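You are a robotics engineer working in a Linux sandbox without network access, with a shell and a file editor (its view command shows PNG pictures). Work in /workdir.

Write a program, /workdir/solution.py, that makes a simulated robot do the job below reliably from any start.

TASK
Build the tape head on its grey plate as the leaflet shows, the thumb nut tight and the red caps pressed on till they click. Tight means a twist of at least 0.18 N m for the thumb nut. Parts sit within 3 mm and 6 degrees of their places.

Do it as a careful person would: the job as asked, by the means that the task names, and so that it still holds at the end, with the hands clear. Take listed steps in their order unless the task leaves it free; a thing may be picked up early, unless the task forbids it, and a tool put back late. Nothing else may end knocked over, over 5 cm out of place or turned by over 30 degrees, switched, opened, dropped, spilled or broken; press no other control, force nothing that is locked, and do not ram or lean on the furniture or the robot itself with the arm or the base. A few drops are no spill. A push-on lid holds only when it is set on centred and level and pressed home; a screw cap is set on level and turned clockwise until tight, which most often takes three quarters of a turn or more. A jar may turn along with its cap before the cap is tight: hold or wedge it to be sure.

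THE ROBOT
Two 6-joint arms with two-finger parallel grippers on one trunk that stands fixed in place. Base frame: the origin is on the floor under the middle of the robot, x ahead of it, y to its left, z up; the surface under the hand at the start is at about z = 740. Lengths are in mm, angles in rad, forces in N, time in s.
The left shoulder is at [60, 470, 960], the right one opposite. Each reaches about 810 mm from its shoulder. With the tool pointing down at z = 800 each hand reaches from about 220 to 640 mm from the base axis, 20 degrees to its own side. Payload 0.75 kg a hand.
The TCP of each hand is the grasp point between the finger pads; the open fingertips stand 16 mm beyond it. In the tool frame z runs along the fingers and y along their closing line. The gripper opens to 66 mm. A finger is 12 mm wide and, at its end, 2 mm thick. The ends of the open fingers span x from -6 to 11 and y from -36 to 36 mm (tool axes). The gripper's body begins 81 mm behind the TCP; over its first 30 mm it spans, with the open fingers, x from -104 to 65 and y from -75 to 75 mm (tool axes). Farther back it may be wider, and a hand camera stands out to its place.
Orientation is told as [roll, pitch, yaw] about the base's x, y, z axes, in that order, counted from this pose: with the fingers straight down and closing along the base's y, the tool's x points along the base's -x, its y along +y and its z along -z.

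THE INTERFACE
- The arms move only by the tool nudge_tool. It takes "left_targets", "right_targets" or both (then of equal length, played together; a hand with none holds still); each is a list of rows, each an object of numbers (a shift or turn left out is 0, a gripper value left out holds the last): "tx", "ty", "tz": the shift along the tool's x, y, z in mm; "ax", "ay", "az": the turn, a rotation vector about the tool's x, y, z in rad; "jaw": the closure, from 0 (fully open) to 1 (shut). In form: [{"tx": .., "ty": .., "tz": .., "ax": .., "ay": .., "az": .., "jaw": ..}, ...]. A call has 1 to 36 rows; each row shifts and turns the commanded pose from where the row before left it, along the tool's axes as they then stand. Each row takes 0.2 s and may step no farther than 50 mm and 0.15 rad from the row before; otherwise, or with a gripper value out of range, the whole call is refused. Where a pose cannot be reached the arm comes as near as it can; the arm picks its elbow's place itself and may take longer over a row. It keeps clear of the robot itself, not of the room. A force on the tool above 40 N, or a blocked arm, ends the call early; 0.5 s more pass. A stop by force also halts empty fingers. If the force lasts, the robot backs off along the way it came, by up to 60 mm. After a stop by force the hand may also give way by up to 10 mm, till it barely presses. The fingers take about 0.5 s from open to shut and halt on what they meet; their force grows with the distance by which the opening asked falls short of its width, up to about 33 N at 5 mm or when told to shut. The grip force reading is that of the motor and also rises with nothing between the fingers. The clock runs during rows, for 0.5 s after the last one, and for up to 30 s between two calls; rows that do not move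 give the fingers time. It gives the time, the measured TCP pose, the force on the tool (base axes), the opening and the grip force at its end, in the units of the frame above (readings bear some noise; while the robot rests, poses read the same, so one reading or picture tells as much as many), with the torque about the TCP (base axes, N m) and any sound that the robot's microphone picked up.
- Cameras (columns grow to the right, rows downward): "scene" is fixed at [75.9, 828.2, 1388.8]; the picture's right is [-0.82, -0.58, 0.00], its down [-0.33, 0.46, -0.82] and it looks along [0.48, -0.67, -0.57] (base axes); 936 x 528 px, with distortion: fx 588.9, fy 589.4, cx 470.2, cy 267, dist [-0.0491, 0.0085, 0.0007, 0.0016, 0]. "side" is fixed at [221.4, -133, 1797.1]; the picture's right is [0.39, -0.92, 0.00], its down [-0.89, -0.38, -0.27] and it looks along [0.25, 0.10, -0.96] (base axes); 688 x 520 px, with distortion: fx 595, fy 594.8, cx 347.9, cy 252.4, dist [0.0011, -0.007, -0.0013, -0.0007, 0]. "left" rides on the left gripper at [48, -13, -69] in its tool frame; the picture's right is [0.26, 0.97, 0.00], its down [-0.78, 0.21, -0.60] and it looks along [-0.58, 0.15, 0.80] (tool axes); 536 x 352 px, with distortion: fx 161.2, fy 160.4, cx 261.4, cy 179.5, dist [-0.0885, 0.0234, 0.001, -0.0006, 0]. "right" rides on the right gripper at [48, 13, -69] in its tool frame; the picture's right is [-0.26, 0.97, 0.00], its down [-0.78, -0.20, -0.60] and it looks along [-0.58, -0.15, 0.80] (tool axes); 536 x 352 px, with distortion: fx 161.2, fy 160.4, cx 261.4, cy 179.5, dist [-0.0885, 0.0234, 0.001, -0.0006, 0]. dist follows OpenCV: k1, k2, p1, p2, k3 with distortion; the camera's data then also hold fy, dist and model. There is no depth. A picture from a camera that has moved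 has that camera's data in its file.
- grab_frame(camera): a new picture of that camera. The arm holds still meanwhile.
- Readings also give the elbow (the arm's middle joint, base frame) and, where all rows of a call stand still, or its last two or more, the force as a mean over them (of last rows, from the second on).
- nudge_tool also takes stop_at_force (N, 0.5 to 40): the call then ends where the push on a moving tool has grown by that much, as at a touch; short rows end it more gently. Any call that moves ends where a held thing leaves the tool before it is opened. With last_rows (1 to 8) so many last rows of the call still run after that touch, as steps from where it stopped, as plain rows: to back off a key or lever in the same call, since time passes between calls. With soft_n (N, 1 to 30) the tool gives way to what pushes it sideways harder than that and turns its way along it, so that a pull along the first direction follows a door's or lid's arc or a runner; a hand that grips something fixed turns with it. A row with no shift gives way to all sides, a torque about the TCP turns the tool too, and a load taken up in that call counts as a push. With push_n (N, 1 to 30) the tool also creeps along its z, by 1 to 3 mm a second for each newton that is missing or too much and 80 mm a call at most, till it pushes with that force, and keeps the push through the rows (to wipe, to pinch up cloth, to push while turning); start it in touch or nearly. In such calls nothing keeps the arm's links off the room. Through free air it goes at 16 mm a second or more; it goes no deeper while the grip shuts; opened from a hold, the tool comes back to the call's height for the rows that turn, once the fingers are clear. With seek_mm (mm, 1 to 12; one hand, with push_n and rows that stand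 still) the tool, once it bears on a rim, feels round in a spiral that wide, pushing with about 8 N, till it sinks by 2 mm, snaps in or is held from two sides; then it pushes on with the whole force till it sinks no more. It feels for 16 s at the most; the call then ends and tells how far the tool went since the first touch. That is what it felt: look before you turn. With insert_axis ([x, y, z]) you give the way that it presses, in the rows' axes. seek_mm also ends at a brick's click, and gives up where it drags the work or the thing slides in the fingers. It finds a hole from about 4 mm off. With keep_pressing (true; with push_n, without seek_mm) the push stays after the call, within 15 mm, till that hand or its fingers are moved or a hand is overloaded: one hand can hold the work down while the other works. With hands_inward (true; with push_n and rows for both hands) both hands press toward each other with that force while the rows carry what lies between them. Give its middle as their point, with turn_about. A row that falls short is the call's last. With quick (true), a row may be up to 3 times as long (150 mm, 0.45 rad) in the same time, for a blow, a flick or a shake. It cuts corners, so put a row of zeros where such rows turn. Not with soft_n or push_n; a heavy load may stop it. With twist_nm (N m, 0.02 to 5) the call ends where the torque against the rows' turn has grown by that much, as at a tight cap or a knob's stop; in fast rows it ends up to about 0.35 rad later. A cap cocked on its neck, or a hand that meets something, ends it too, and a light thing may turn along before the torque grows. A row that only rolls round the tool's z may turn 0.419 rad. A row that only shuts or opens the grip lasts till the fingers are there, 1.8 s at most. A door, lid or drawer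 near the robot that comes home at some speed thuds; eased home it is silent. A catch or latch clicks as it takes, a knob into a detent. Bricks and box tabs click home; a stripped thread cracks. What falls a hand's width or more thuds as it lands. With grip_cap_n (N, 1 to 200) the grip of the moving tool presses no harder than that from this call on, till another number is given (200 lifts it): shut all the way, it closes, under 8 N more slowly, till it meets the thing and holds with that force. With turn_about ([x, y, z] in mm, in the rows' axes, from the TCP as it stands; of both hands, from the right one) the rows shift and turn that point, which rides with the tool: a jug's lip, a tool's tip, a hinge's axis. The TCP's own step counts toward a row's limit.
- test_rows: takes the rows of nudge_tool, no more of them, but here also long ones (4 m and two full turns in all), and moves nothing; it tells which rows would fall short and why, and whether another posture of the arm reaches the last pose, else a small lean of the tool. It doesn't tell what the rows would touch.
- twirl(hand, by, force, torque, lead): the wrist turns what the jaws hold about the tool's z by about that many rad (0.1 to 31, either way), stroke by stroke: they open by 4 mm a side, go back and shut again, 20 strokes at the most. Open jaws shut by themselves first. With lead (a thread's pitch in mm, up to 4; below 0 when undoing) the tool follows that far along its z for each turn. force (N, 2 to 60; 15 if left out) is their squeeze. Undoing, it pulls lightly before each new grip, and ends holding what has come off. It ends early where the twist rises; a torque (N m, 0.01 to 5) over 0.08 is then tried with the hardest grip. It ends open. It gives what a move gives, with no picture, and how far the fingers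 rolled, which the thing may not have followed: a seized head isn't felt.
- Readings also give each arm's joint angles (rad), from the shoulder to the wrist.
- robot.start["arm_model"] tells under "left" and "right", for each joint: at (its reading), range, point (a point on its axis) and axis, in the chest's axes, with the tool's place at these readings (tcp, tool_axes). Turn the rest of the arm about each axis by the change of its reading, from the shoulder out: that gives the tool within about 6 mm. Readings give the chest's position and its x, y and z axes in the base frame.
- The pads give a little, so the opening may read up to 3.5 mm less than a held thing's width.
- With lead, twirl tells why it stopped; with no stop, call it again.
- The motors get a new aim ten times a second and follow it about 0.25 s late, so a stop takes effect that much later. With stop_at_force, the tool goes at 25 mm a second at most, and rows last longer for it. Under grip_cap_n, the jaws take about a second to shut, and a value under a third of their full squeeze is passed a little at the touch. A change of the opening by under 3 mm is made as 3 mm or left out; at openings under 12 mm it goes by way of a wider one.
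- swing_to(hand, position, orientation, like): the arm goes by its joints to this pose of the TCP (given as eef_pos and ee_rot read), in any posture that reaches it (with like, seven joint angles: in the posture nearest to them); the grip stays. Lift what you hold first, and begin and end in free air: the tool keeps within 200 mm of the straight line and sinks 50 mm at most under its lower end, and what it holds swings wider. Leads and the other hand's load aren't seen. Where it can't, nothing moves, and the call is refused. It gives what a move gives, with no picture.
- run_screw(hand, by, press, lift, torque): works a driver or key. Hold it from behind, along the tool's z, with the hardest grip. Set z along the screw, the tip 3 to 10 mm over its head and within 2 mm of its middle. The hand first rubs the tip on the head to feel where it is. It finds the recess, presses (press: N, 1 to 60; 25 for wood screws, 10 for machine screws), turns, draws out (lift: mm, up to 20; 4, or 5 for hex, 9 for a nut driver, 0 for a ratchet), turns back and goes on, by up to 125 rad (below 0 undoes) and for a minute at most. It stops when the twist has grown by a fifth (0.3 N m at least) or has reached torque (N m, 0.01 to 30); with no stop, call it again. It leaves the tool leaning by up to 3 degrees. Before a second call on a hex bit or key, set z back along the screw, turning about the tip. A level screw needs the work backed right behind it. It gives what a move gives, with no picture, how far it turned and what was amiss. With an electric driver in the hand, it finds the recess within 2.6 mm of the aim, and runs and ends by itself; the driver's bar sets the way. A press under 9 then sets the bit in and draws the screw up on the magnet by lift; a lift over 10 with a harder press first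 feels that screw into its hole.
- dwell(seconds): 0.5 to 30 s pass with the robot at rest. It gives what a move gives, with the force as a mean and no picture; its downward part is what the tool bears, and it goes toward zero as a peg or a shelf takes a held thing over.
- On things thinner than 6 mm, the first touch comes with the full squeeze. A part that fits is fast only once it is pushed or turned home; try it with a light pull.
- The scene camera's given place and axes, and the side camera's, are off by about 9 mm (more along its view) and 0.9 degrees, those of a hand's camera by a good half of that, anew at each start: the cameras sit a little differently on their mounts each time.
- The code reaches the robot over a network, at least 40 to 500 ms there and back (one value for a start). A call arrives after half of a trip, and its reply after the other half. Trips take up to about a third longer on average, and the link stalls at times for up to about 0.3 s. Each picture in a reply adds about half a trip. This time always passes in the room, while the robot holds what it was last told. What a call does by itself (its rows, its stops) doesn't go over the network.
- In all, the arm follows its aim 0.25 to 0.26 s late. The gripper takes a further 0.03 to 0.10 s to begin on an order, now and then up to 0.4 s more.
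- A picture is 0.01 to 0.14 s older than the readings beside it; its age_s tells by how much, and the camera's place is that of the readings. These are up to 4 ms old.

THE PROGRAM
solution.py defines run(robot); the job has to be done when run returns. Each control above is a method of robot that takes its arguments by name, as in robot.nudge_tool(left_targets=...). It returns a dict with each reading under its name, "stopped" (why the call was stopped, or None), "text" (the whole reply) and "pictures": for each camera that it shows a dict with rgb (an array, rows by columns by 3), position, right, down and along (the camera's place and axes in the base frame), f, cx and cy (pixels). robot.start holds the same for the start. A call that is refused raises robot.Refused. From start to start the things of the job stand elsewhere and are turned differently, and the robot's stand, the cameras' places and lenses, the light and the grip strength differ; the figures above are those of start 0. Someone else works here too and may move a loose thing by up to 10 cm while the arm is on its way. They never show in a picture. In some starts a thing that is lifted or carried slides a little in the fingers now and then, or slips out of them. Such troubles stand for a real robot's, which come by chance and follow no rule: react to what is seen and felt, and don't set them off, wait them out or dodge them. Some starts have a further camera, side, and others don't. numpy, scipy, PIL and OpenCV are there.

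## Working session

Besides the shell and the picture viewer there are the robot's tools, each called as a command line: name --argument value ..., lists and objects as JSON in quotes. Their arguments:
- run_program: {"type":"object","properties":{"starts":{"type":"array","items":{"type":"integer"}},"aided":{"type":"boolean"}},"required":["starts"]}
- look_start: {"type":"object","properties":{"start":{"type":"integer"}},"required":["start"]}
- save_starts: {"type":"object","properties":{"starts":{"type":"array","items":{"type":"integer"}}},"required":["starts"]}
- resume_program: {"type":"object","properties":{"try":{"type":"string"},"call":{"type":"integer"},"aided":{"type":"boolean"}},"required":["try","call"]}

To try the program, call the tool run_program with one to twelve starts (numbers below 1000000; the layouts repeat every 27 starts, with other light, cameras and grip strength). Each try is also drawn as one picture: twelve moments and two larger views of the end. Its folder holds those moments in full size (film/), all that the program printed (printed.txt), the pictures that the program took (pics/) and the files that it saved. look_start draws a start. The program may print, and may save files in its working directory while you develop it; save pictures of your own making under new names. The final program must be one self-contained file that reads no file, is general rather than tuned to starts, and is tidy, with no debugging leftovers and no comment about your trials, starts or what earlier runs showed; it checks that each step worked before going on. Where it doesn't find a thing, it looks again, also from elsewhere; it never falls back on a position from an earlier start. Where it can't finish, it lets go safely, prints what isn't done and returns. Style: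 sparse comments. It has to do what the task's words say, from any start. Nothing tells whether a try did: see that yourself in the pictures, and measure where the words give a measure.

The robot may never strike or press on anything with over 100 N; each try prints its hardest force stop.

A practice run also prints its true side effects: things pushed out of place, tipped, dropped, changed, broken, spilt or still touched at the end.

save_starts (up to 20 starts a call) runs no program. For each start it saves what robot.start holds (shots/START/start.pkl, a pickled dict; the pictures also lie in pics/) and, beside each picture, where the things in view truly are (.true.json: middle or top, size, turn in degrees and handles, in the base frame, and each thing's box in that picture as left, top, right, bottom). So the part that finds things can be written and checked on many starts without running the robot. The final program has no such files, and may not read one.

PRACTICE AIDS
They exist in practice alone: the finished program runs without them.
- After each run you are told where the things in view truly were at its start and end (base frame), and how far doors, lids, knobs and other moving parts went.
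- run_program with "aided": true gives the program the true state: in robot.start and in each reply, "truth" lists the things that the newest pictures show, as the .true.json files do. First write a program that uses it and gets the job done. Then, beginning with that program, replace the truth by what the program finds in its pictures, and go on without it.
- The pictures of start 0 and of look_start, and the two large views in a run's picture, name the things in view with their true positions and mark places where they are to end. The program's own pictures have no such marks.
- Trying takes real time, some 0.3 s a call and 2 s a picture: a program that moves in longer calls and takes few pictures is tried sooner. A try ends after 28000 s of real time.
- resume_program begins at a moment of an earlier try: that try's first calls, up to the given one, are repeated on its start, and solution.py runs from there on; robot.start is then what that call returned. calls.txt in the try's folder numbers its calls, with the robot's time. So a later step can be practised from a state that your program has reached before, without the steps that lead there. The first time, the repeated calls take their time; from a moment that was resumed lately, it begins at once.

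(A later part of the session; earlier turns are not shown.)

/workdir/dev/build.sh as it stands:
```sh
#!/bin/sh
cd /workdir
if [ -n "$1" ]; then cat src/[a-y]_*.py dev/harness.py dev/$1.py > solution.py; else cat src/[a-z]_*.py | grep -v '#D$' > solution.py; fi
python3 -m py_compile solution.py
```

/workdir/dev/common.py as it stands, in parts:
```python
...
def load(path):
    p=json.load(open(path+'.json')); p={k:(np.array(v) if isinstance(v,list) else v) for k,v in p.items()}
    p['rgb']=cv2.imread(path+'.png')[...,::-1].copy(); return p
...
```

run_program --starts '[200,201,202,203,204,205,206,207,208,209,210,211]' --aided false

```text
start 200: the program ran to its end; ended at 1225 s after 806 calls; force stops 0; side effects: none; picture: runs/035_start200/film.png
truly, at the start (base frame, mm): brake ring middle [411.0, 214.0, 745.0], turned -165.0 degrees; reel hub middle [492.0, 365.0, 757.0], turned -74.0 degrees; amber tape roll middle [666.0, 418.0, 755.0], turned 32.0 degrees; clamp disc middle [633.0, -227.0, 748.0], turned -91.0 degrees; spacer sleeve middle [557.0, -103.0, 746.0], turned -75.0 degrees; guide roller middle [512.0, -256.0, 759.0], turned 144.0 degrees; pinch roller middle [397.0, 11.0, 759.0], turned 103.0 degrees; guide roller middle [417.0, -294.0, 759.0], turned 18.0 degrees; felt wiper middle [494.0, -319.0, 763.0], turned 11.0 degrees; thumb nut middle [460.0, -175.0, 748.0], turned -48.0 degrees; retaining cap middle [516.0, -89.0, 747.0], turned 6.0 degrees; retaining cap middle [710.0, -167.0, 747.0], turned -119.0 degrees; retaining cap middle [636.0, -339.0, 747.0], turned -15.0 degrees; red plug middle [319.0, -434.0, 746.0], turned -90.0 degrees; red lead middle [433.0, -450.0, 743.0]; red plug middle [319.0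, -466.0, 746.0], turned -90.0 degrees
truly, at the end (base frame, mm): brake ring middle [534.0, 138.0, 759.0], turned 162.0 degrees; reel hub middle [535.0, 138.0, 781.0], turned -96.0 degrees; amber tape roll middle [536.0, 139.0, 783.0], turned 2.0 degrees; clamp disc middle [535.0, 138.0, 806.0], turned -50.0 degrees; spacer sleeve middle [535.0, 138.0, 820.0], turned -32.0 degrees; guide roller middle [577.0, 51.0, 783.0], turned -166.0 degrees; pinch roller middle [499.0, 26.0, 783.0], turned 94.0 degrees; guide roller middle [571.0, -20.0, 783.0], turned 85.0 degrees; felt wiper middle [495.0, -25.0, 777.0], turned 90.0 degrees; thumb nut middle [535.0, 138.0, 834.0], turned -14.0 degrees; retaining cap middle [499.0, 26.0, 810.0], turned -20.0 degrees; retaining cap middle [571.0, -20.0, 810.0], turned -131.0 degrees; retaining cap middle [577.0, 50.0, 810.0], turned 21.0 degrees; red plug middle [319.0, -434.0, 746.0], turned -90.0 degrees; red plug middle [319.0, -466.0, 746.0], turned -90.0 degrees; purple plug middle [319.0, -499.0, 746.0], turned -90.0 degrees
Mishap with the thumb nut: the hand does not get to its place
The tape head is built.

start 201: the program ran to its end; ended at 878 s after 601 calls; force stops 0; side effects: none; picture: runs/035_start201/film.png
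truly, at the start (base frame, mm): brake ring middle [331.0, 470.0, 745.0], turned 55.0 degrees; reel hub middle [382.0, 324.0, 757.0], turned -74.0 degrees; amber tape roll middle [560.0, 366.0, 755.0], turned 75.0 degrees; clamp disc middle [557.0, -286.0, 748.0], turned -148.0 degrees; spacer sleeve middle [442.0, -345.0, 746.0], turned 23.0 degrees; guide roller middle [308.0, 29.0, 759.0], turned -40.0 degrees; pinch roller middle [316.0, -214.0, 759.0], turned -158.0 degrees; guide roller middle [339.0, -281.0, 759.0], turned 131.0 degrees; felt wiper middle [433.0, -147.0, 763.0], turned 97.0 degrees; thumb nut middle [448.0, -106.0, 748.0], turned 91.0 degrees; retaining cap middle [330.0, -33.0, 747.0], turned 43.0 degrees; retaining cap middle [290.0, -116.0, 747.0], turned 82.0 degrees; retaining cap middle [340.0, -119.0, 747.0], turned 136.0 degrees; tape head plate middle [435.0, 78.0, 789.0], turned -90.0 degrees; leaflet middle [602.0, 39.0, 883.0], turned -91.0 degrees; red plug middle [219.0, -434.0, 746.0], turned -90.0 degrees
truly, at the end (base frame, mm): brake ring middle [435.0, 138.0, 759.0], turned 14.0 degrees; reel hub middle [435.0, 138.0, 781.0], turned -90.0 degrees; amber tape roll middle [435.0, 139.0, 783.0], turned 27.0 degrees; clamp disc middle [435.0, 138.0, 806.0], turned -67.0 degrees; guide roller middle [477.0, 50.0, 783.0], turned -16.0 degrees; pinch roller middle [399.0, 26.0, 783.0], turned -102.0 degrees; guide roller middle [471.0, -20.0, 783.0], turned -170.0 degrees; felt wiper middle [395.0, -25.0, 777.0], turned 90.0 degrees; thumb nut middle [435.0, 138.0, 834.0], turned 93.0 degrees; retaining cap middle [399.0, 26.0, 810.0], turned 52.0 degrees; retaining cap middle [477.0, 50.0, 810.0], turned 121.0 degrees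; retaining cap middle [471.0, -20.0, 810.0], turned 149.0 degrees; red plug middle [219.0, -434.0, 746.0], turned -90.0 degrees; red plug middle [219.0, -466.0, 746.0], turned -90.0 degrees; red lead middle [333.0, -450.0, 743.0]; purple plug middle [219.0, -499.0, 746.0], turned -90.0 degrees
The tape head is built.

start 202: the program ran to its end; ended at 1095 s after 657 calls; force stops 0; side effects: none; picture: runs/035_start202/film.png
truly, at the start (base frame, mm): brake ring middle [370.0, 441.0, 745.0], turned 161.0 degrees; reel hub middle [416.0, 294.0, 757.0], turned 20.0 degrees; amber tape roll middle [621.0, 466.0, 755.0], turned -67.0 degrees; clamp disc middle [667.0, -262.0, 748.0], turned -12.0 degrees; spacer sleeve middle [507.0, -229.0, 746.0], turned 7.0 degrees; guide roller middle [552.0, -213.0, 759.0], turned -25.0 degrees; pinch roller middle [365.0, 26.0, 759.0], turned 118.0 degrees; guide roller middle [383.0, -249.0, 759.0], turned -127.0 degrees; felt wiper middle [688.0, -168.0, 763.0], turned 130.0 degrees; thumb nut middle [366.0, -186.0, 748.0], turned -61.0 degrees; retaining cap middle [367.0, 83.0, 747.0], turned -126.0 degrees; retaining cap middle [475.0, -284.0, 747.0], turned -104.0 degrees; retaining cap middle [403.0, -102.0, 747.0], turned -100.0 degrees; tape head plate middle [485.0, 78.0, 789.0], turned -90.0 degrees; leaflet middle [654.0, 86.0, 883.0], turned -89.0 degrees; red plug middle [269.0, -434.0, 746.0], turned -90.0 degrees
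truly, at the end (base frame, mm): brake ring middle [485.0, 138.0, 759.0], turned 127.0 degrees; reel hub middle [485.0, 138.0, 781.0], turned 8.0 degrees; amber tape roll middle [484.0, 138.0, 783.0], turned -105.0 degrees; clamp disc middle [485.0, 138.0, 806.0], turned 70.0 degrees; spacer sleeve middle [485.0, 138.0, 820.0], turned 66.0 degrees; guide roller middle [527.0, 50.0, 783.0], turned -28.0 degrees; pinch roller middle [449.0, 26.0, 783.0], turned 133.0 degrees; guide roller middle [521.0, -20.0, 783.0], turned -162.0 degrees; felt wiper middle [445.0, -25.0, 777.0], turned 90.0 degrees; thumb nut middle [485.0, 138.0, 834.0], turned -70.0 degrees; retaining cap middle [449.0, 26.0, 810.0], turned -124.0 degrees; retaining cap middle [521.0, -20.0, 810.0], turned -134.0 degrees; retaining cap middle [527.0, 50.0, 810.0], turned -66.0 degrees; red plug middle [269.0, -434.0, 746.0], turned -90.0 degrees; red plug middle [269.0, -466.0, 746.0], turned -90.0 degrees; purple plug middle [269.0, -499.0, 746.0], turned -90.0 degrees
The tape head is built.

start 203: the program ran to its end; ended at 962 s after 602 calls; force stops 0; side effects: none; picture: runs/035_start203/film.png
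truly, at the start (base frame, mm): brake ring middle [346.0, 444.0, 745.0], turned 29.0 degrees; reel hub middle [378.0, 318.0, 757.0], turned 82.0 degrees; amber tape roll middle [609.0, 423.0, 755.0], turned 53.0 degrees; clamp disc middle [542.0, -322.0, 748.0], turned -32.0 degrees; spacer sleeve middle [408.0, -260.0, 746.0], turned 170.0 degrees; guide roller middle [433.0, -171.0, 759.0], turned 23.0 degrees; pinch roller middle [321.0, -110.0, 759.0], turned 61.0 degrees; guide roller middle [312.0, 116.0, 759.0], turned 92.0 degrees; felt wiper middle [294.0, -231.0, 763.0], turned -42.0 degrees; thumb nut middle [380.0, -114.0, 748.0], turned -52.0 degrees; retaining cap middle [519.0, -217.0, 747.0], turned -163.0 degrees; retaining cap middle [646.0, -249.0, 747.0], turned 78.0 degrees; retaining cap middle [368.0, -192.0, 747.0], turned 9.0 degrees; tape head plate middle [435.0, 78.0, 789.0], turned -90.0 degrees; leaflet middle [611.0, 78.0, 883.0], turned -90.0 degrees; red plug middle [219.0, -434.0, 746.0], turned -90.0 degrees
truly, at the end (base frame, mm): brake ring middle [435.0, 138.0, 759.0], turned -8.0 degrees; reel hub middle [435.0, 138.0, 781.0], turned 65.0 degrees; amber tape roll middle [434.0, 137.0, 783.0], turned 61.0 degrees; clamp disc middle [435.0, 138.0, 806.0], turned 54.0 degrees; spacer sleeve middle [435.0, 138.0, 820.0], turned 163.0 degrees; guide roller middle [471.0, -20.0, 783.0], turned 5.0 degrees; pinch roller middle [399.0, 26.0, 783.0], turned 99.0 degrees; guide roller middle [477.0, 50.0, 783.0], turned 83.0 degrees; felt wiper middle [395.0, -25.0, 777.0], turned -90.0 degrees; thumb nut middle [435.0, 138.0, 834.0], turned -28.0 degrees; retaining cap middle [399.0, 26.0, 810.0], turned -144.0 degrees; retaining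 cap middle [477.0, 50.0, 810.0], turned 157.0 degrees; retaining cap middle [471.0, -20.0, 810.0], turned -10.0 degrees; red plug middle [219.0, -434.0, 746.0], turned -90.0 degrees; red plug middle [219.0, -466.0, 746.0], turned -90.0 degrees; red lead middle [333.0, -450.0, 743.0]
The tape head is built.

start 204: the program ran to its end; ended at 1176 s after 620 calls; force stops 0; side effects: none; picture: runs/035_start204/film.png
truly, at the start (base frame, mm): brake ring middle [473.0, 275.0, 745.0], turned 14.0 degrees; reel hub middle [348.0, 313.0, 757.0], turned -1.0 degrees; amber tape roll middle [544.0, 388.0, 755.0], turned -2.0 degrees; clamp disc middle [471.0, -265.0, 748.0], turned 170.0 degrees; spacer sleeve middle [471.0, -91.0, 746.0], turned 147.0 degrees; guide roller middle [474.0, -158.0, 759.0], turned 49.0 degrees; pinch roller middle [318.0, -97.0, 759.0], turned 90.0 degrees; guide roller middle [327.0, -46.0, 759.0], turned 61.0 degrees; felt wiper middle [303.0, -282.0, 763.0], turned -158.0 degrees; thumb nut middle [324.0, -162.0, 748.0], turned 180.0 degrees; retaining cap middle [273.0, 127.0, 747.0], turned -29.0 degrees; retaining cap middle [309.0, 18.0, 747.0], turned 60.0 degrees; retaining cap middle [648.0, -257.0, 747.0], turned -26.0 degrees; tape head plate middle [435.0, 78.0, 789.0], turned -90.0 degrees; leaflet middle [610.0, 90.0, 883.0], turned -90.0 degrees; red lead middle [333.0, -450.0, 743.0]
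truly, at the end (base frame, mm): brake ring middle [435.0, 138.0, 759.0], turned -62.0 degrees; reel hub middle [435.0, 138.0, 781.0], turned -15.0 degrees; amber tape roll middle [434.0, 139.0, 783.0], turned -34.0 degrees; clamp disc middle [435.0, 138.0, 806.0], turned -124.0 degrees; spacer sleeve middle [435.0, 138.0, 820.0], turned 160.0 degrees; guide roller middle [471.0, -19.0, 783.0], turned 60.0 degrees; pinch roller middle [399.0, 26.0, 783.0], turned 102.0 degrees; guide roller middle [477.0, 51.0, 783.0], turned 97.0 degrees; felt wiper middle [395.0, -25.0, 777.0], turned -90.0 degrees; thumb nut middle [435.0, 138.0, 834.0], turned -178.0 degrees; retaining cap middle [477.0, 50.0, 810.0], turned -41.0 degrees; retaining cap middle [399.0, 26.0, 810.0], turned 86.0 degrees; retaining cap middle [471.0, -20.0, 810.0], turned 70.0 degrees; red plug middle [219.0, -434.0, 746.0], turned -90.0 degrees; red lead middle [333.0, -450.0, 743.0]; red plug middle [219.0, -466.0, 746.0], turned -90.0 degrees
The tape head is built.

start 205: the program ran to its end; ended at 907 s after 622 calls; force stops 0; side effects: none; picture: runs/035_start205/film.png
truly, at the start (base frame, mm): brake ring middle [334.0, 474.0, 745.0], turned -14.0 degrees; reel hub middle [356.0, 308.0, 757.0], turned 13.0 degrees; amber tape roll middle [537.0, 431.0, 755.0], turned 45.0 degrees; clamp disc middle [597.0, -218.0, 748.0], turned -128.0 degrees; spacer sleeve middle [486.0, -94.0, 746.0], turned 164.0 degrees; guide roller middle [305.0, -216.0, 759.0], turned 151.0 degrees; pinch roller middle [331.0, -108.0, 759.0], turned 113.0 degrees; guide roller middle [395.0, -141.0, 759.0], turned 168.0 degrees; felt wiper middle [425.0, -221.0, 763.0], turned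 41.0 degrees; thumb nut middle [496.0, -235.0, 748.0], turned 56.0 degrees; retaining cap middle [313.0, 103.0, 747.0], turned 25.0 degrees; retaining cap middle [325.0, -29.0, 747.0], turned 46.0 degrees; retaining cap middle [502.0, -336.0, 747.0], turned 134.0 degrees; tape head plate middle [435.0, 78.0, 789.0], turned -90.0 degrees; leaflet middle [605.0, 94.0, 883.0], turned -87.0 degrees; red lead middle [333.0, -450.0, 743.0]
truly, at the end (base frame, mm): brake ring middle [435.0, 138.0, 759.0], turned -56.0 degrees; reel hub middle [435.0, 138.0, 781.0], turned -30.0 degrees; amber tape roll middle [435.0, 139.0, 783.0], turned 6.0 degrees; clamp disc middle [435.0, 138.0, 806.0], turned -146.0 degrees; spacer sleeve middle [435.0, 138.0, 820.0], turned 135.0 degrees; guide roller middle [471.0, -20.0, 783.0], turned 107.0 degrees; pinch roller middle [399.0, 26.0, 783.0], turned 139.0 degrees; guide roller middle [477.0, 50.0, 783.0], turned -132.0 degrees; felt wiper middle [395.0, -25.0, 777.0], turned 90.0 degrees; thumb nut middle [435.0, 138.0, 834.0], turned 62.0 degrees; retaining cap middle [477.0, 50.0, 810.0], turned 18.0 degrees; retaining cap middle [399.0, 26.0, 810.0], turned 55.0 degrees; retaining cap middle [471.0, -20.0, 810.0], turned 129.0 degrees; red plug middle [219.0, -434.0, 746.0], turned -90.0 degrees; red lead middle [333.0, -450.0, 743.0]; red plug middle [219.0, -466.0, 746.0], turned -90.0 degrees
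Mishap with the reel hub: it is not where it was
Mishap with the clamp disc: stopped in row 10 (right hand): the held thing left the tool; the commanded pose is now the measured one
The tape head is built.

start 206: the program ran to its end; ended at 996 s after 660 calls; force stops 0; side effects: none; picture: runs/035_start206/film.png
truly, at the start (base frame, mm): brake ring middle [469.0, 280.0, 745.0], turned -85.0 degrees; reel hub middle [331.0, 318.0, 757.0], turned 166.0 degrees; amber tape roll middle [550.0, 521.0, 755.0], turned 40.0 degrees; clamp disc middle [618.0, -274.0, 748.0], turned -97.0 degrees; spacer sleeve middle [429.0, -171.0, 746.0], turned 122.0 degrees; guide roller middle [301.0, 58.0, 759.0], turned 156.0 degrees; pinch roller middle [491.0, -250.0, 759.0], turned -170.0 degrees; guide roller middle [480.0, -324.0, 759.0], turned -139.0 degrees; felt wiper middle [285.0, -84.0, 763.0], turned 146.0 degrees; thumb nut middle [351.0, -319.0, 748.0], turned -94.0 degrees; retaining cap middle [306.0, 153.0, 747.0], turned 137.0 degrees; retaining cap middle [617.0, -169.0, 747.0], turned -118.0 degrees; retaining cap middle [361.0, -162.0, 747.0], turned -172.0 degrees; tape head plate middle [435.0, 78.0, 789.0], turned -90.0 degrees; leaflet middle [613.0, 87.0, 883.0], turned -89.0 degrees; red lead middle [333.0, -450.0, 743.0]
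truly, at the end (base frame, mm): brake ring middle [435.0, 138.0, 759.0], turned -153.0 degrees; reel hub middle [435.0, 138.0, 781.0], turned 153.0 degrees; amber tape roll middle [436.0, 137.0, 783.0], turned -7.0 degrees; clamp disc middle [435.0, 138.0, 806.0], turned -97.0 degrees; spacer sleeve middle [435.0, 138.0, 820.0], turned 174.0 degrees; guide roller middle [477.0, 51.0, 783.0], turned 179.0 degrees; pinch roller middle [399.0, 26.0, 783.0], turned -115.0 degrees; guide roller middle [471.0, -20.0, 783.0], turned -77.0 degrees; felt wiper middle [395.0, -25.0, 777.0], turned 90.0 degrees; thumb nut middle [435.0, 138.0, 834.0], turned -67.0 degrees; retaining cap middle [399.0, 26.0, 810.0], turned 138.0 degrees; retaining cap middle [471.0, -20.0, 810.0], turned -156.0 degrees; retaining cap middle [477.0, 50.0, 810.0], turned 153.0 degrees; red plug middle [219.0, -434.0, 746.0], turned -90.0 degrees; red plug middle [219.0, -466.0, 746.0], turned -90.0 degrees; red lead middle [333.0, -450.0, 743.0]
Mishap with the thumb nut: stopped in row 4 (left hand): the held thing left the tool; the commanded pose is now the measured one
The tape head is built.

start 207: the program ran to its end; ended at 1177 s after 689 calls; force stops 0; side effects: none; picture: runs/035_start207/film.png
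truly, at the start (base frame, mm): brake ring middle [347.0, 450.0, 745.0], turned 174.0 degrees; reel hub middle [404.0, 304.0, 757.0], turned 46.0 degrees; amber tape roll middle [582.0, 415.0, 755.0], turned 108.0 degrees; clamp disc middle [655.0, -295.0, 748.0], turned 6.0 degrees; spacer sleeve middle [517.0, -124.0, 746.0], turned 59.0 degrees; guide roller middle [424.0, -207.0, 759.0], turned 119.0 degrees; pinch roller middle [363.0, -260.0, 759.0], turned -47.0 degrees; guide roller middle [373.0, 41.0, 759.0], turned 10.0 degrees; felt wiper middle [448.0, -153.0, 763.0], turned -114.0 degrees; thumb nut middle [341.0, -134.0, 748.0], turned -66.0 degrees; retaining cap middle [532.0, -180.0, 747.0], turned -143.0 degrees; retaining cap middle [348.0, -3.0, 747.0], turned 153.0 degrees; retaining cap middle [419.0, -294.0, 747.0], turned -116.0 degrees; red lead middle [383.0, -450.0, 743.0]; tape head plate middle [485.0, 78.0, 789.0], turned -90.0 degrees; red plug middle [269.0, -434.0, 746.0], turned -90.0 degrees
truly, at the end (base frame, mm): brake ring middle [485.0, 138.0, 759.0], turned 140.0 degrees; reel hub middle [485.0, 138.0, 781.0], turned 34.0 degrees; amber tape roll middle [485.0, 138.0, 783.0], turned 82.0 degrees; clamp disc middle [485.0, 138.0, 806.0], turned 98.0 degrees; spacer sleeve middle [485.0, 138.0, 820.0], turned 94.0 degrees; guide roller middle [521.0, -20.0, 783.0], turned 84.0 degrees; pinch roller middle [449.0, 26.0, 783.0], turned -76.0 degrees; guide roller middle [527.0, 50.0, 783.0], turned 39.0 degrees; felt wiper middle [445.0, -25.0, 777.0], turned -90.0 degrees; thumb nut middle [485.0, 138.0, 834.0], turned -53.0 degrees; retaining cap middle [521.0, -20.0, 810.0], turned -175.0 degrees; retaining cap middle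 [449.0, 26.0, 810.0], turned 171.0 degrees; retaining cap middle [527.0, 50.0, 810.0], turned -127.0 degrees; red plug middle [269.0, -434.0, 746.0], turned -90.0 degrees; red plug middle [269.0, -466.0, 746.0], turned -90.0 degrees; purple plug middle [269.0, -499.0, 746.0], turned -90.0 degrees
Mishap with the red cap: it is not where it was
The tape head is built.

start 208: the program ran to its end; ended at 943 s after 568 calls; force stops 0; side effects: none; picture: runs/035_start208/film.png
truly, at the start (base frame, mm): brake ring middle [341.0, 447.0, 745.0], turned -86.0 degrees; reel hub middle [383.0, 318.0, 757.0], turned 144.0 degrees; amber tape roll middle [582.0, 445.0, 755.0], turned 178.0 degrees; clamp disc middle [547.0, -268.0, 748.0], turned 87.0 degrees; spacer sleeve middle [397.0, -273.0, 746.0], turned 54.0 degrees; guide roller middle [327.0, -118.0, 759.0], turned 49.0 degrees; pinch roller middle [302.0, 149.0, 759.0], turned -163.0 degrees; guide roller middle [312.0, 70.0, 759.0], turned 29.0 degrees; felt wiper middle [340.0, -255.0, 763.0], turned -137.0 degrees; thumb nut middle [642.0, -330.0, 748.0], turned 109.0 degrees; retaining cap middle [375.0, -183.0, 747.0], turned 140.0 degrees; retaining cap middle [287.0, 21.0, 747.0], turned -88.0 degrees; retaining cap middle [329.0, -319.0, 747.0], turned -9.0 degrees; tape head plate middle [435.0, 78.0, 789.0], turned -90.0 degrees; leaflet middle [602.0, 86.0, 883.0], turned -90.0 degrees; red lead middle [333.0, -450.0, 743.0]
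truly, at the end (base frame, mm): brake ring middle [435.0, 138.0, 759.0], turned -121.0 degrees; reel hub middle [435.0, 138.0, 781.0], turned 125.0 degrees; amber tape roll middle [434.0, 137.0, 783.0], turned 148.0 degrees; clamp disc middle [435.0, 138.0, 806.0], turned 88.0 degrees; spacer sleeve middle [435.0, 138.0, 820.0], turned 37.0 degrees; guide roller middle [471.0, -20.0, 783.0], turned 47.0 degrees; pinch roller middle [399.0, 26.0, 783.0], turned -162.0 degrees; guide roller middle [477.0, 50.0, 783.0], turned 58.0 degrees; felt wiper middle [395.0, -25.0, 777.0], turned -90.0 degrees; thumb nut middle [435.0, 138.0, 834.0], turned 135.0 degrees; retaining cap middle [471.0, -20.0, 810.0], turned -145.0 degrees; retaining cap middle [399.0, 26.0, 810.0], turned -68.0 degrees; retaining cap middle [477.0, 50.0, 810.0], turned -24.0 degrees; red plug middle [219.0, -434.0, 746.0], turned -90.0 degrees; red plug middle [219.0, -466.0, 746.0], turned -90.0 degrees; red lead middle [333.0, -450.0, 743.0]
The tape head is built.

start 209: the program ran to its end; ended at 1025 s after 656 calls; force stops 0; side effects: none; picture: runs/035_start209/film.png
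truly, at the start (base frame, mm): brake ring middle [418.0, 510.0, 745.0], turned -103.0 degrees; reel hub middle [431.0, 363.0, 757.0], turned 12.0 degrees; amber tape roll middle [645.0, 454.0, 755.0], turned 78.0 degrees; clamp disc middle [609.0, -202.0, 748.0], turned 108.0 degrees; spacer sleeve middle [357.0, -263.0, 746.0], turned -130.0 degrees; guide roller middle [371.0, -9.0, 759.0], turned 175.0 degrees; pinch roller middle [412.0, -72.0, 759.0], turned -39.0 degrees; guide roller middle [519.0, -154.0, 759.0], turned 172.0 degrees; felt wiper middle [344.0, 196.0, 763.0], turned 23.0 degrees; thumb nut middle [449.0, -148.0, 748.0], turned 16.0 degrees; retaining cap middle [435.0, -195.0, 747.0], turned 85.0 degrees; retaining cap middle [397.0, -182.0, 747.0], turned 138.0 degrees; retaining cap middle [404.0, -316.0, 747.0], turned -177.0 degrees; red lead middle [383.0, -400.0, 743.0]; tape head plate middle [485.0, 128.0, 789.0], turned -90.0 degrees; purple lead middle [383.0, -465.0, 743.0]
truly, at the end (base frame, mm): brake ring middle [485.0, 188.0, 759.0], turned -135.0 degrees; reel hub middle [485.0, 188.0, 781.0], turned -2.0 degrees; amber tape roll middle [485.0, 189.0, 783.0], turned 24.0 degrees; clamp disc middle [485.0, 188.0, 806.0], turned 171.0 degrees; spacer sleeve middle [485.0, 188.0, 820.0], turned -82.0 degrees; guide roller middle [527.0, 100.0, 783.0], turned -158.0 degrees; pinch roller middle [449.0, 76.0, 783.0], turned -27.0 degrees; guide roller middle [521.0, 30.0, 783.0], turned -128.0 degrees; felt wiper middle [445.0, 25.0, 777.0], turned -90.0 degrees; thumb nut middle [485.0, 188.0, 834.0], turned 19.0 degrees; retaining cap middle [527.0, 100.0, 810.0], turned 120.0 degrees; retaining cap middle [449.0, 76.0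, 810.0], turned -171.0 degrees; retaining cap middle [521.0, 30.0, 810.0], turned -108.0 degrees; red plug middle [269.0, -416.0, 746.0], turned -90.0 degrees; red plug middle [269.0, -384.0, 746.0], turned -90.0 degrees; purple plug middle [269.0, -449.0, 746.0], turned -90.0 degrees
Mishap with the spacer sleeve: it is not where it was
The tape head is built.

start 210: the program ran to its end; ended at 980 s after 618 calls; force stops 0; side effects: none; picture: runs/035_start210/film.png
truly, at the start (base frame, mm): brake ring middle [311.0, 175.0, 745.0], turned 102.0 degrees; reel hub middle [386.0, 314.0, 757.0], turned 47.0 degrees; amber tape roll middle [572.0, 435.0, 755.0], turned -63.0 degrees; clamp disc middle [573.0, -235.0, 748.0], turned 44.0 degrees; spacer sleeve middle [454.0, -251.0, 746.0], turned -150.0 degrees; guide roller middle [352.0, -295.0, 759.0], turned 168.0 degrees; pinch roller middle [418.0, -121.0, 759.0], turned -5.0 degrees; guide roller middle [308.0, -163.0, 759.0], turned 165.0 degrees; felt wiper middle [581.0, -331.0, 763.0], turned 167.0 degrees; thumb nut middle [518.0, -341.0, 748.0], turned -127.0 degrees; retaining cap middle [288.0, -86.0, 747.0], turned -42.0 degrees; retaining cap middle [316.0, 115.0, 747.0], turned -83.0 degrees; retaining cap middle [295.0, 69.0, 747.0], turned -40.0 degrees; tape head plate middle [435.0, 78.0, 789.0], turned -90.0 degrees; leaflet middle [598.0, 58.0, 883.0], turned -91.0 degrees; red lead middle [333.0, -450.0, 743.0]
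truly, at the end (base frame, mm): brake ring middle [435.0, 138.0, 759.0], turned 109.0 degrees; reel hub middle [435.0, 138.0, 781.0], turned 31.0 degrees; amber tape roll middle [434.0, 138.0, 783.0], turned -75.0 degrees; clamp disc middle [435.0, 138.0, 806.0], turned 104.0 degrees; spacer sleeve middle [435.0, 138.0, 820.0], turned -147.0 degrees; guide roller middle [477.0, 50.0, 783.0], turned -129.0 degrees; pinch roller middle [399.0, 26.0, 783.0], turned 15.0 degrees; guide roller middle [471.0, -20.0, 783.0], turned -151.0 degrees; felt wiper middle [395.0, -25.0, 777.0], turned -90.0 degrees; retaining cap middle [477.0, 50.0, 810.0], turned -28.0 degrees; retaining cap middle [471.0, -20.0, 810.0], turned -92.0 degrees; retaining cap middle [399.0, 26.0, 810.0], turned -27.0 degrees; red plug middle [219.0, -434.0, 746.0], turned -90.0 degrees; red plug middle [219.0, -466.0, 746.0], turned -90.0 degrees; red lead middle [333.0, -450.0, 743.0]; purple plug middle [219.0, -499.0, 746.0], turned -90.0 degrees
Mishap with the red cap: the hand does not get to its place
The tape head is built.

start 211: the program ran to its end; ended at 1107 s after 661 calls; force stops 0; side effects: none; picture: runs/035_start211/film.png
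truly, at the start (base frame, mm): brake ring middle [395.0, 449.0, 745.0], turned -12.0 degrees; reel hub middle [404.0, 306.0, 757.0], turned 129.0 degrees; amber tape roll middle [635.0, 434.0, 755.0], turned -14.0 degrees; clamp disc middle [639.0, -271.0, 748.0], turned 160.0 degrees; spacer sleeve middle [366.0, -232.0, 746.0], turned -150.0 degrees; guide roller middle [497.0, -99.0, 759.0], turned -10.0 degrees; pinch roller middle [505.0, -239.0, 759.0], turned 93.0 degrees; guide roller middle [534.0, -146.0, 759.0], turned 176.0 degrees; felt wiper middle [429.0, -127.0, 763.0], turned 39.0 degrees; thumb nut middle [429.0, -276.0, 748.0], turned -63.0 degrees; retaining cap middle [360.0, 44.0, 747.0], turned 37.0 degrees; retaining cap middle [482.0, -292.0, 747.0], turned -159.0 degrees; retaining cap middle [378.0, -121.0, 747.0], turned -107.0 degrees; tape head plate middle [485.0, 78.0, 789.0], turned -90.0 degrees; leaflet middle [653.0, 85.0, 883.0], turned -93.0 degrees; red lead middle [383.0, -450.0, 743.0]
truly, at the end (base frame, mm): brake ring middle [485.0, 138.0, 759.0], turned -47.0 degrees; reel hub middle [485.0, 138.0, 781.0], turned 117.0 degrees; amber tape roll middle [486.0, 139.0, 783.0], turned -60.0 degrees; clamp disc middle [485.0, 138.0, 806.0], turned -173.0 degrees; spacer sleeve middle [485.0, 138.0, 820.0], turned -113.0 degrees; guide roller middle [521.0, -20.0, 783.0], turned -25.0 degrees; pinch roller middle [449.0, 26.0, 783.0], turned 163.0 degrees; guide roller middle [527.0, 50.0, 783.0], turned 158.0 degrees; felt wiper middle [445.0, -25.0, 777.0], turned 90.0 degrees; thumb nut middle [485.0, 138.0, 834.0], turned -44.0 degrees; retaining cap middle [449.0, 26.0, 810.0], turned 44.0 degrees; retaining cap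 middle [521.0, -20.0, 810.0], turned -92.0 degrees; retaining cap middle [527.0, 50.0, 810.0], turned -79.0 degrees; red plug middle [269.0, -434.0, 746.0], turned -90.0 degrees; red plug middle [269.0, -466.0, 746.0], turned -90.0 degrees; purple plug middle [269.0, -499.0, 746.0], turned -90.0 degrees
The tape head is built.
```

View /workdir/runs/035_start210/film.png

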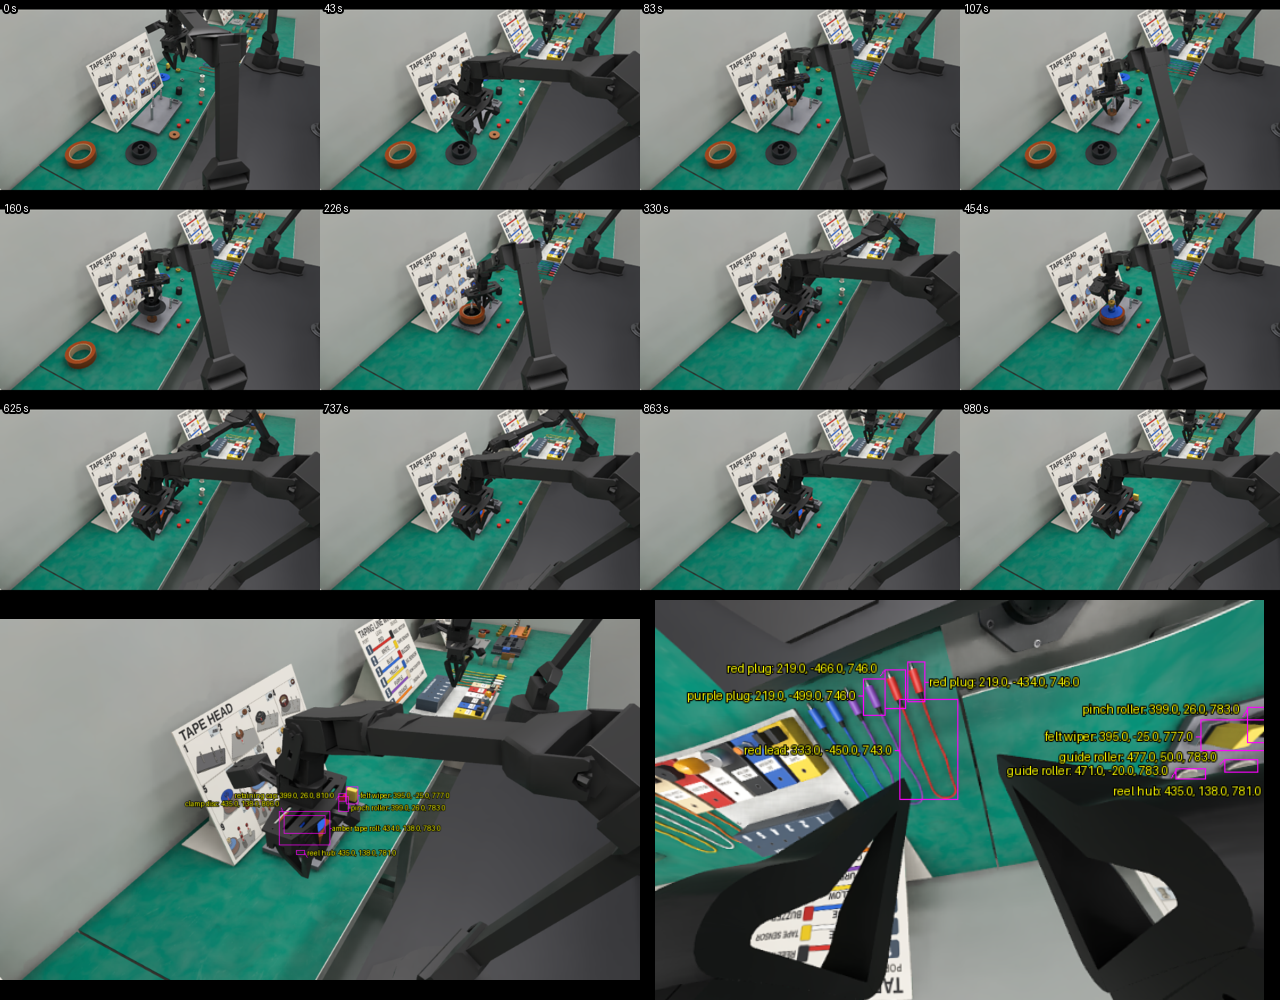

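View /workdir/runs/035_start201/film.png

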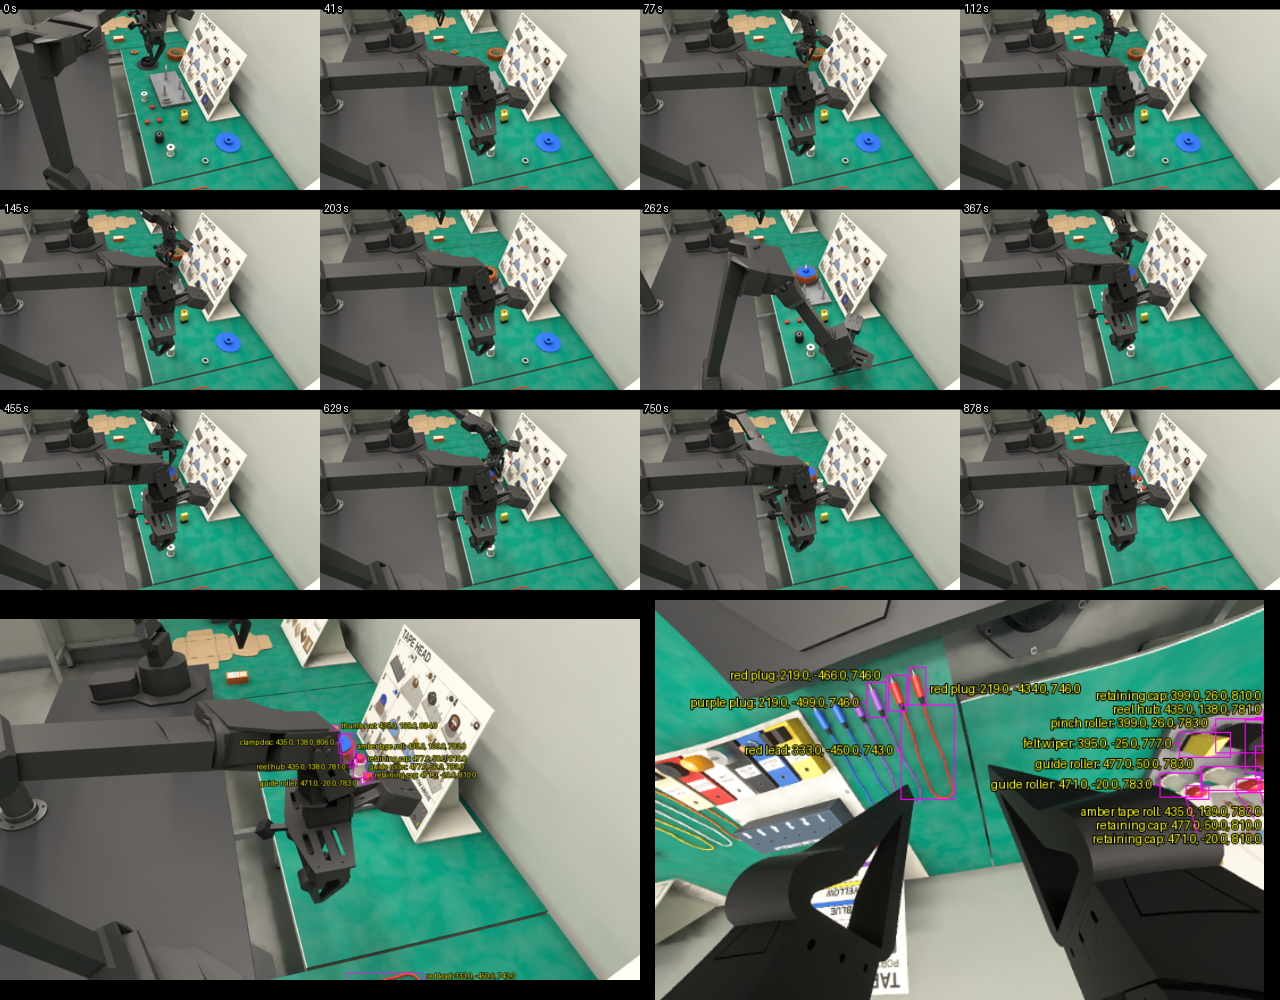

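```bash
cd /workdir; ls runs/035_start210 runs/035_start210/film; ls runs/035_start210/pics | tail -8; ls runs/035_start201/pics | tail -4
```

```text
runs/035_start210:
calls.txt
film
film.png
pics
printed.txt
solution.py

runs/035_start210/film:
00_0s.png
01_43s.png
02_83s.png
03_107s.png
04_160s.png
05_226s.png
06_330s.png
07_454s.png
08_625s.png
09_737s.png
10_863s.png
11_980s.png
649_right.json
649_right.png
653_right.json
653_right.png
669_right.json
669_right.png
671_right.json
671_right.png
649_right.json
649_right.png
651_right.json
651_right.png
```

```bash
cd /workdir; python3 - <<'E'
import glob,json,cv2,numpy as np
rows=[]
for s,cx in ((210,(435,138)),(201,(435,138))):
    fs=sorted(glob.glob(f'runs/035_start{s}/pics/*_[lr]*.png')); out=[]
    for f in fs[::-1]:
        j=json.load(open(f[:-4]+'.json')); d=np.array([*cx,825.])-j['position']
        z=d@j['along']
        if z<30: continue
        x,y=d@j['right']/z,d@j['down']/z; r2=x*x+y*y; k=1+j['dist'][0]*r2+j['dist'][1]*r2*r2
        u,v=j['f']*x*k+j['cx'],j['f']*y*k+j['cy']
        if 30<u<506 and 30<v<322:
            im=cv2.imread(f)[::-1,::-1].copy(); cv2.putText(im,f'{s} '+f.split('/')[-1],(5,20),0,.6,(0,255,255),2); out.append(im)
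        if len(out)==9: break
    rows.append(np.hstack([out[0],out[4],out[8]]))
cv2.imwrite('v/end.png',np.vstack(rows))
E
```

```text
(no output)
```

View /workdir/v/end.png

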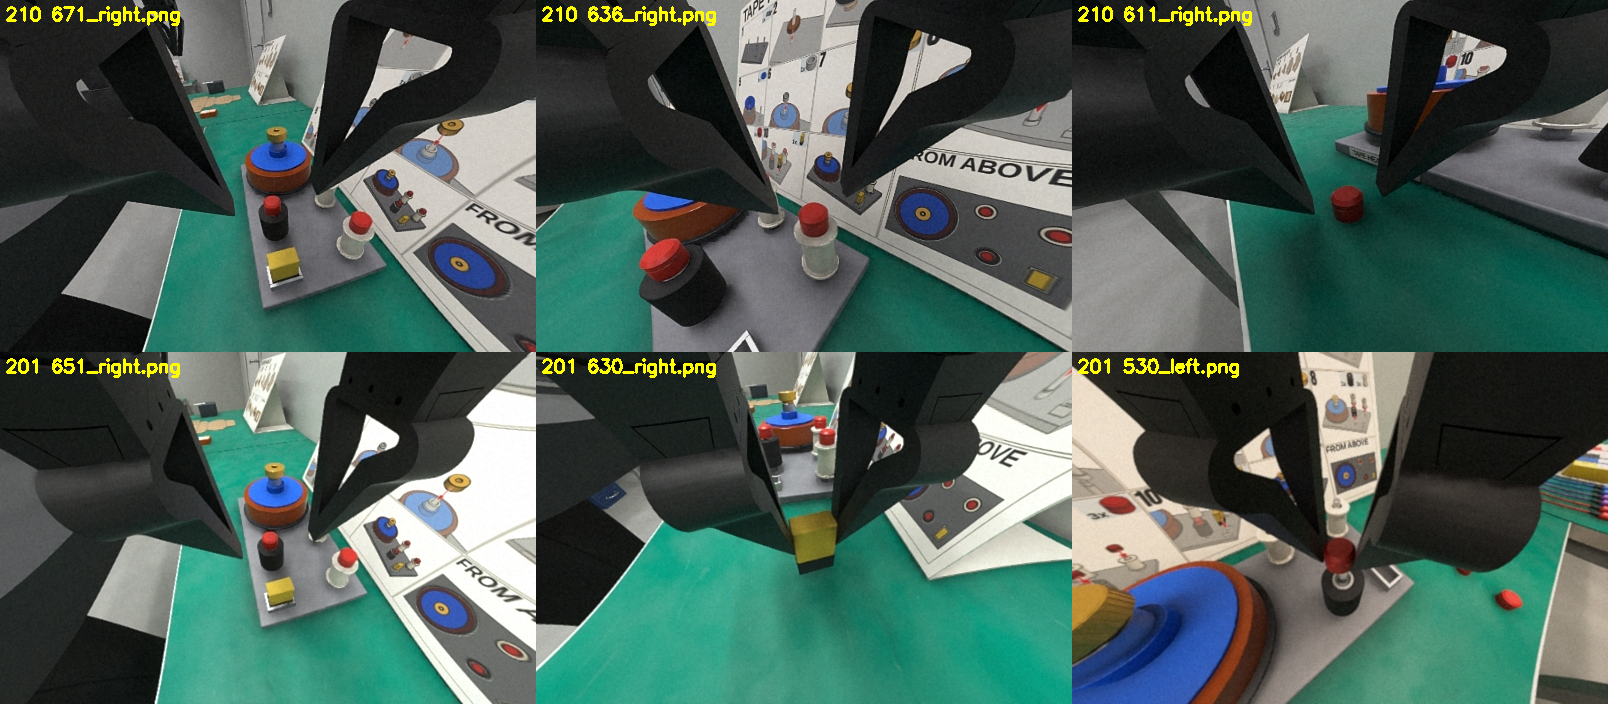

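```bash
cd /workdir; cp solution.py /workdir/dev/final_035.py; sh dev/build.sh expF
```

```text
(no output)
```

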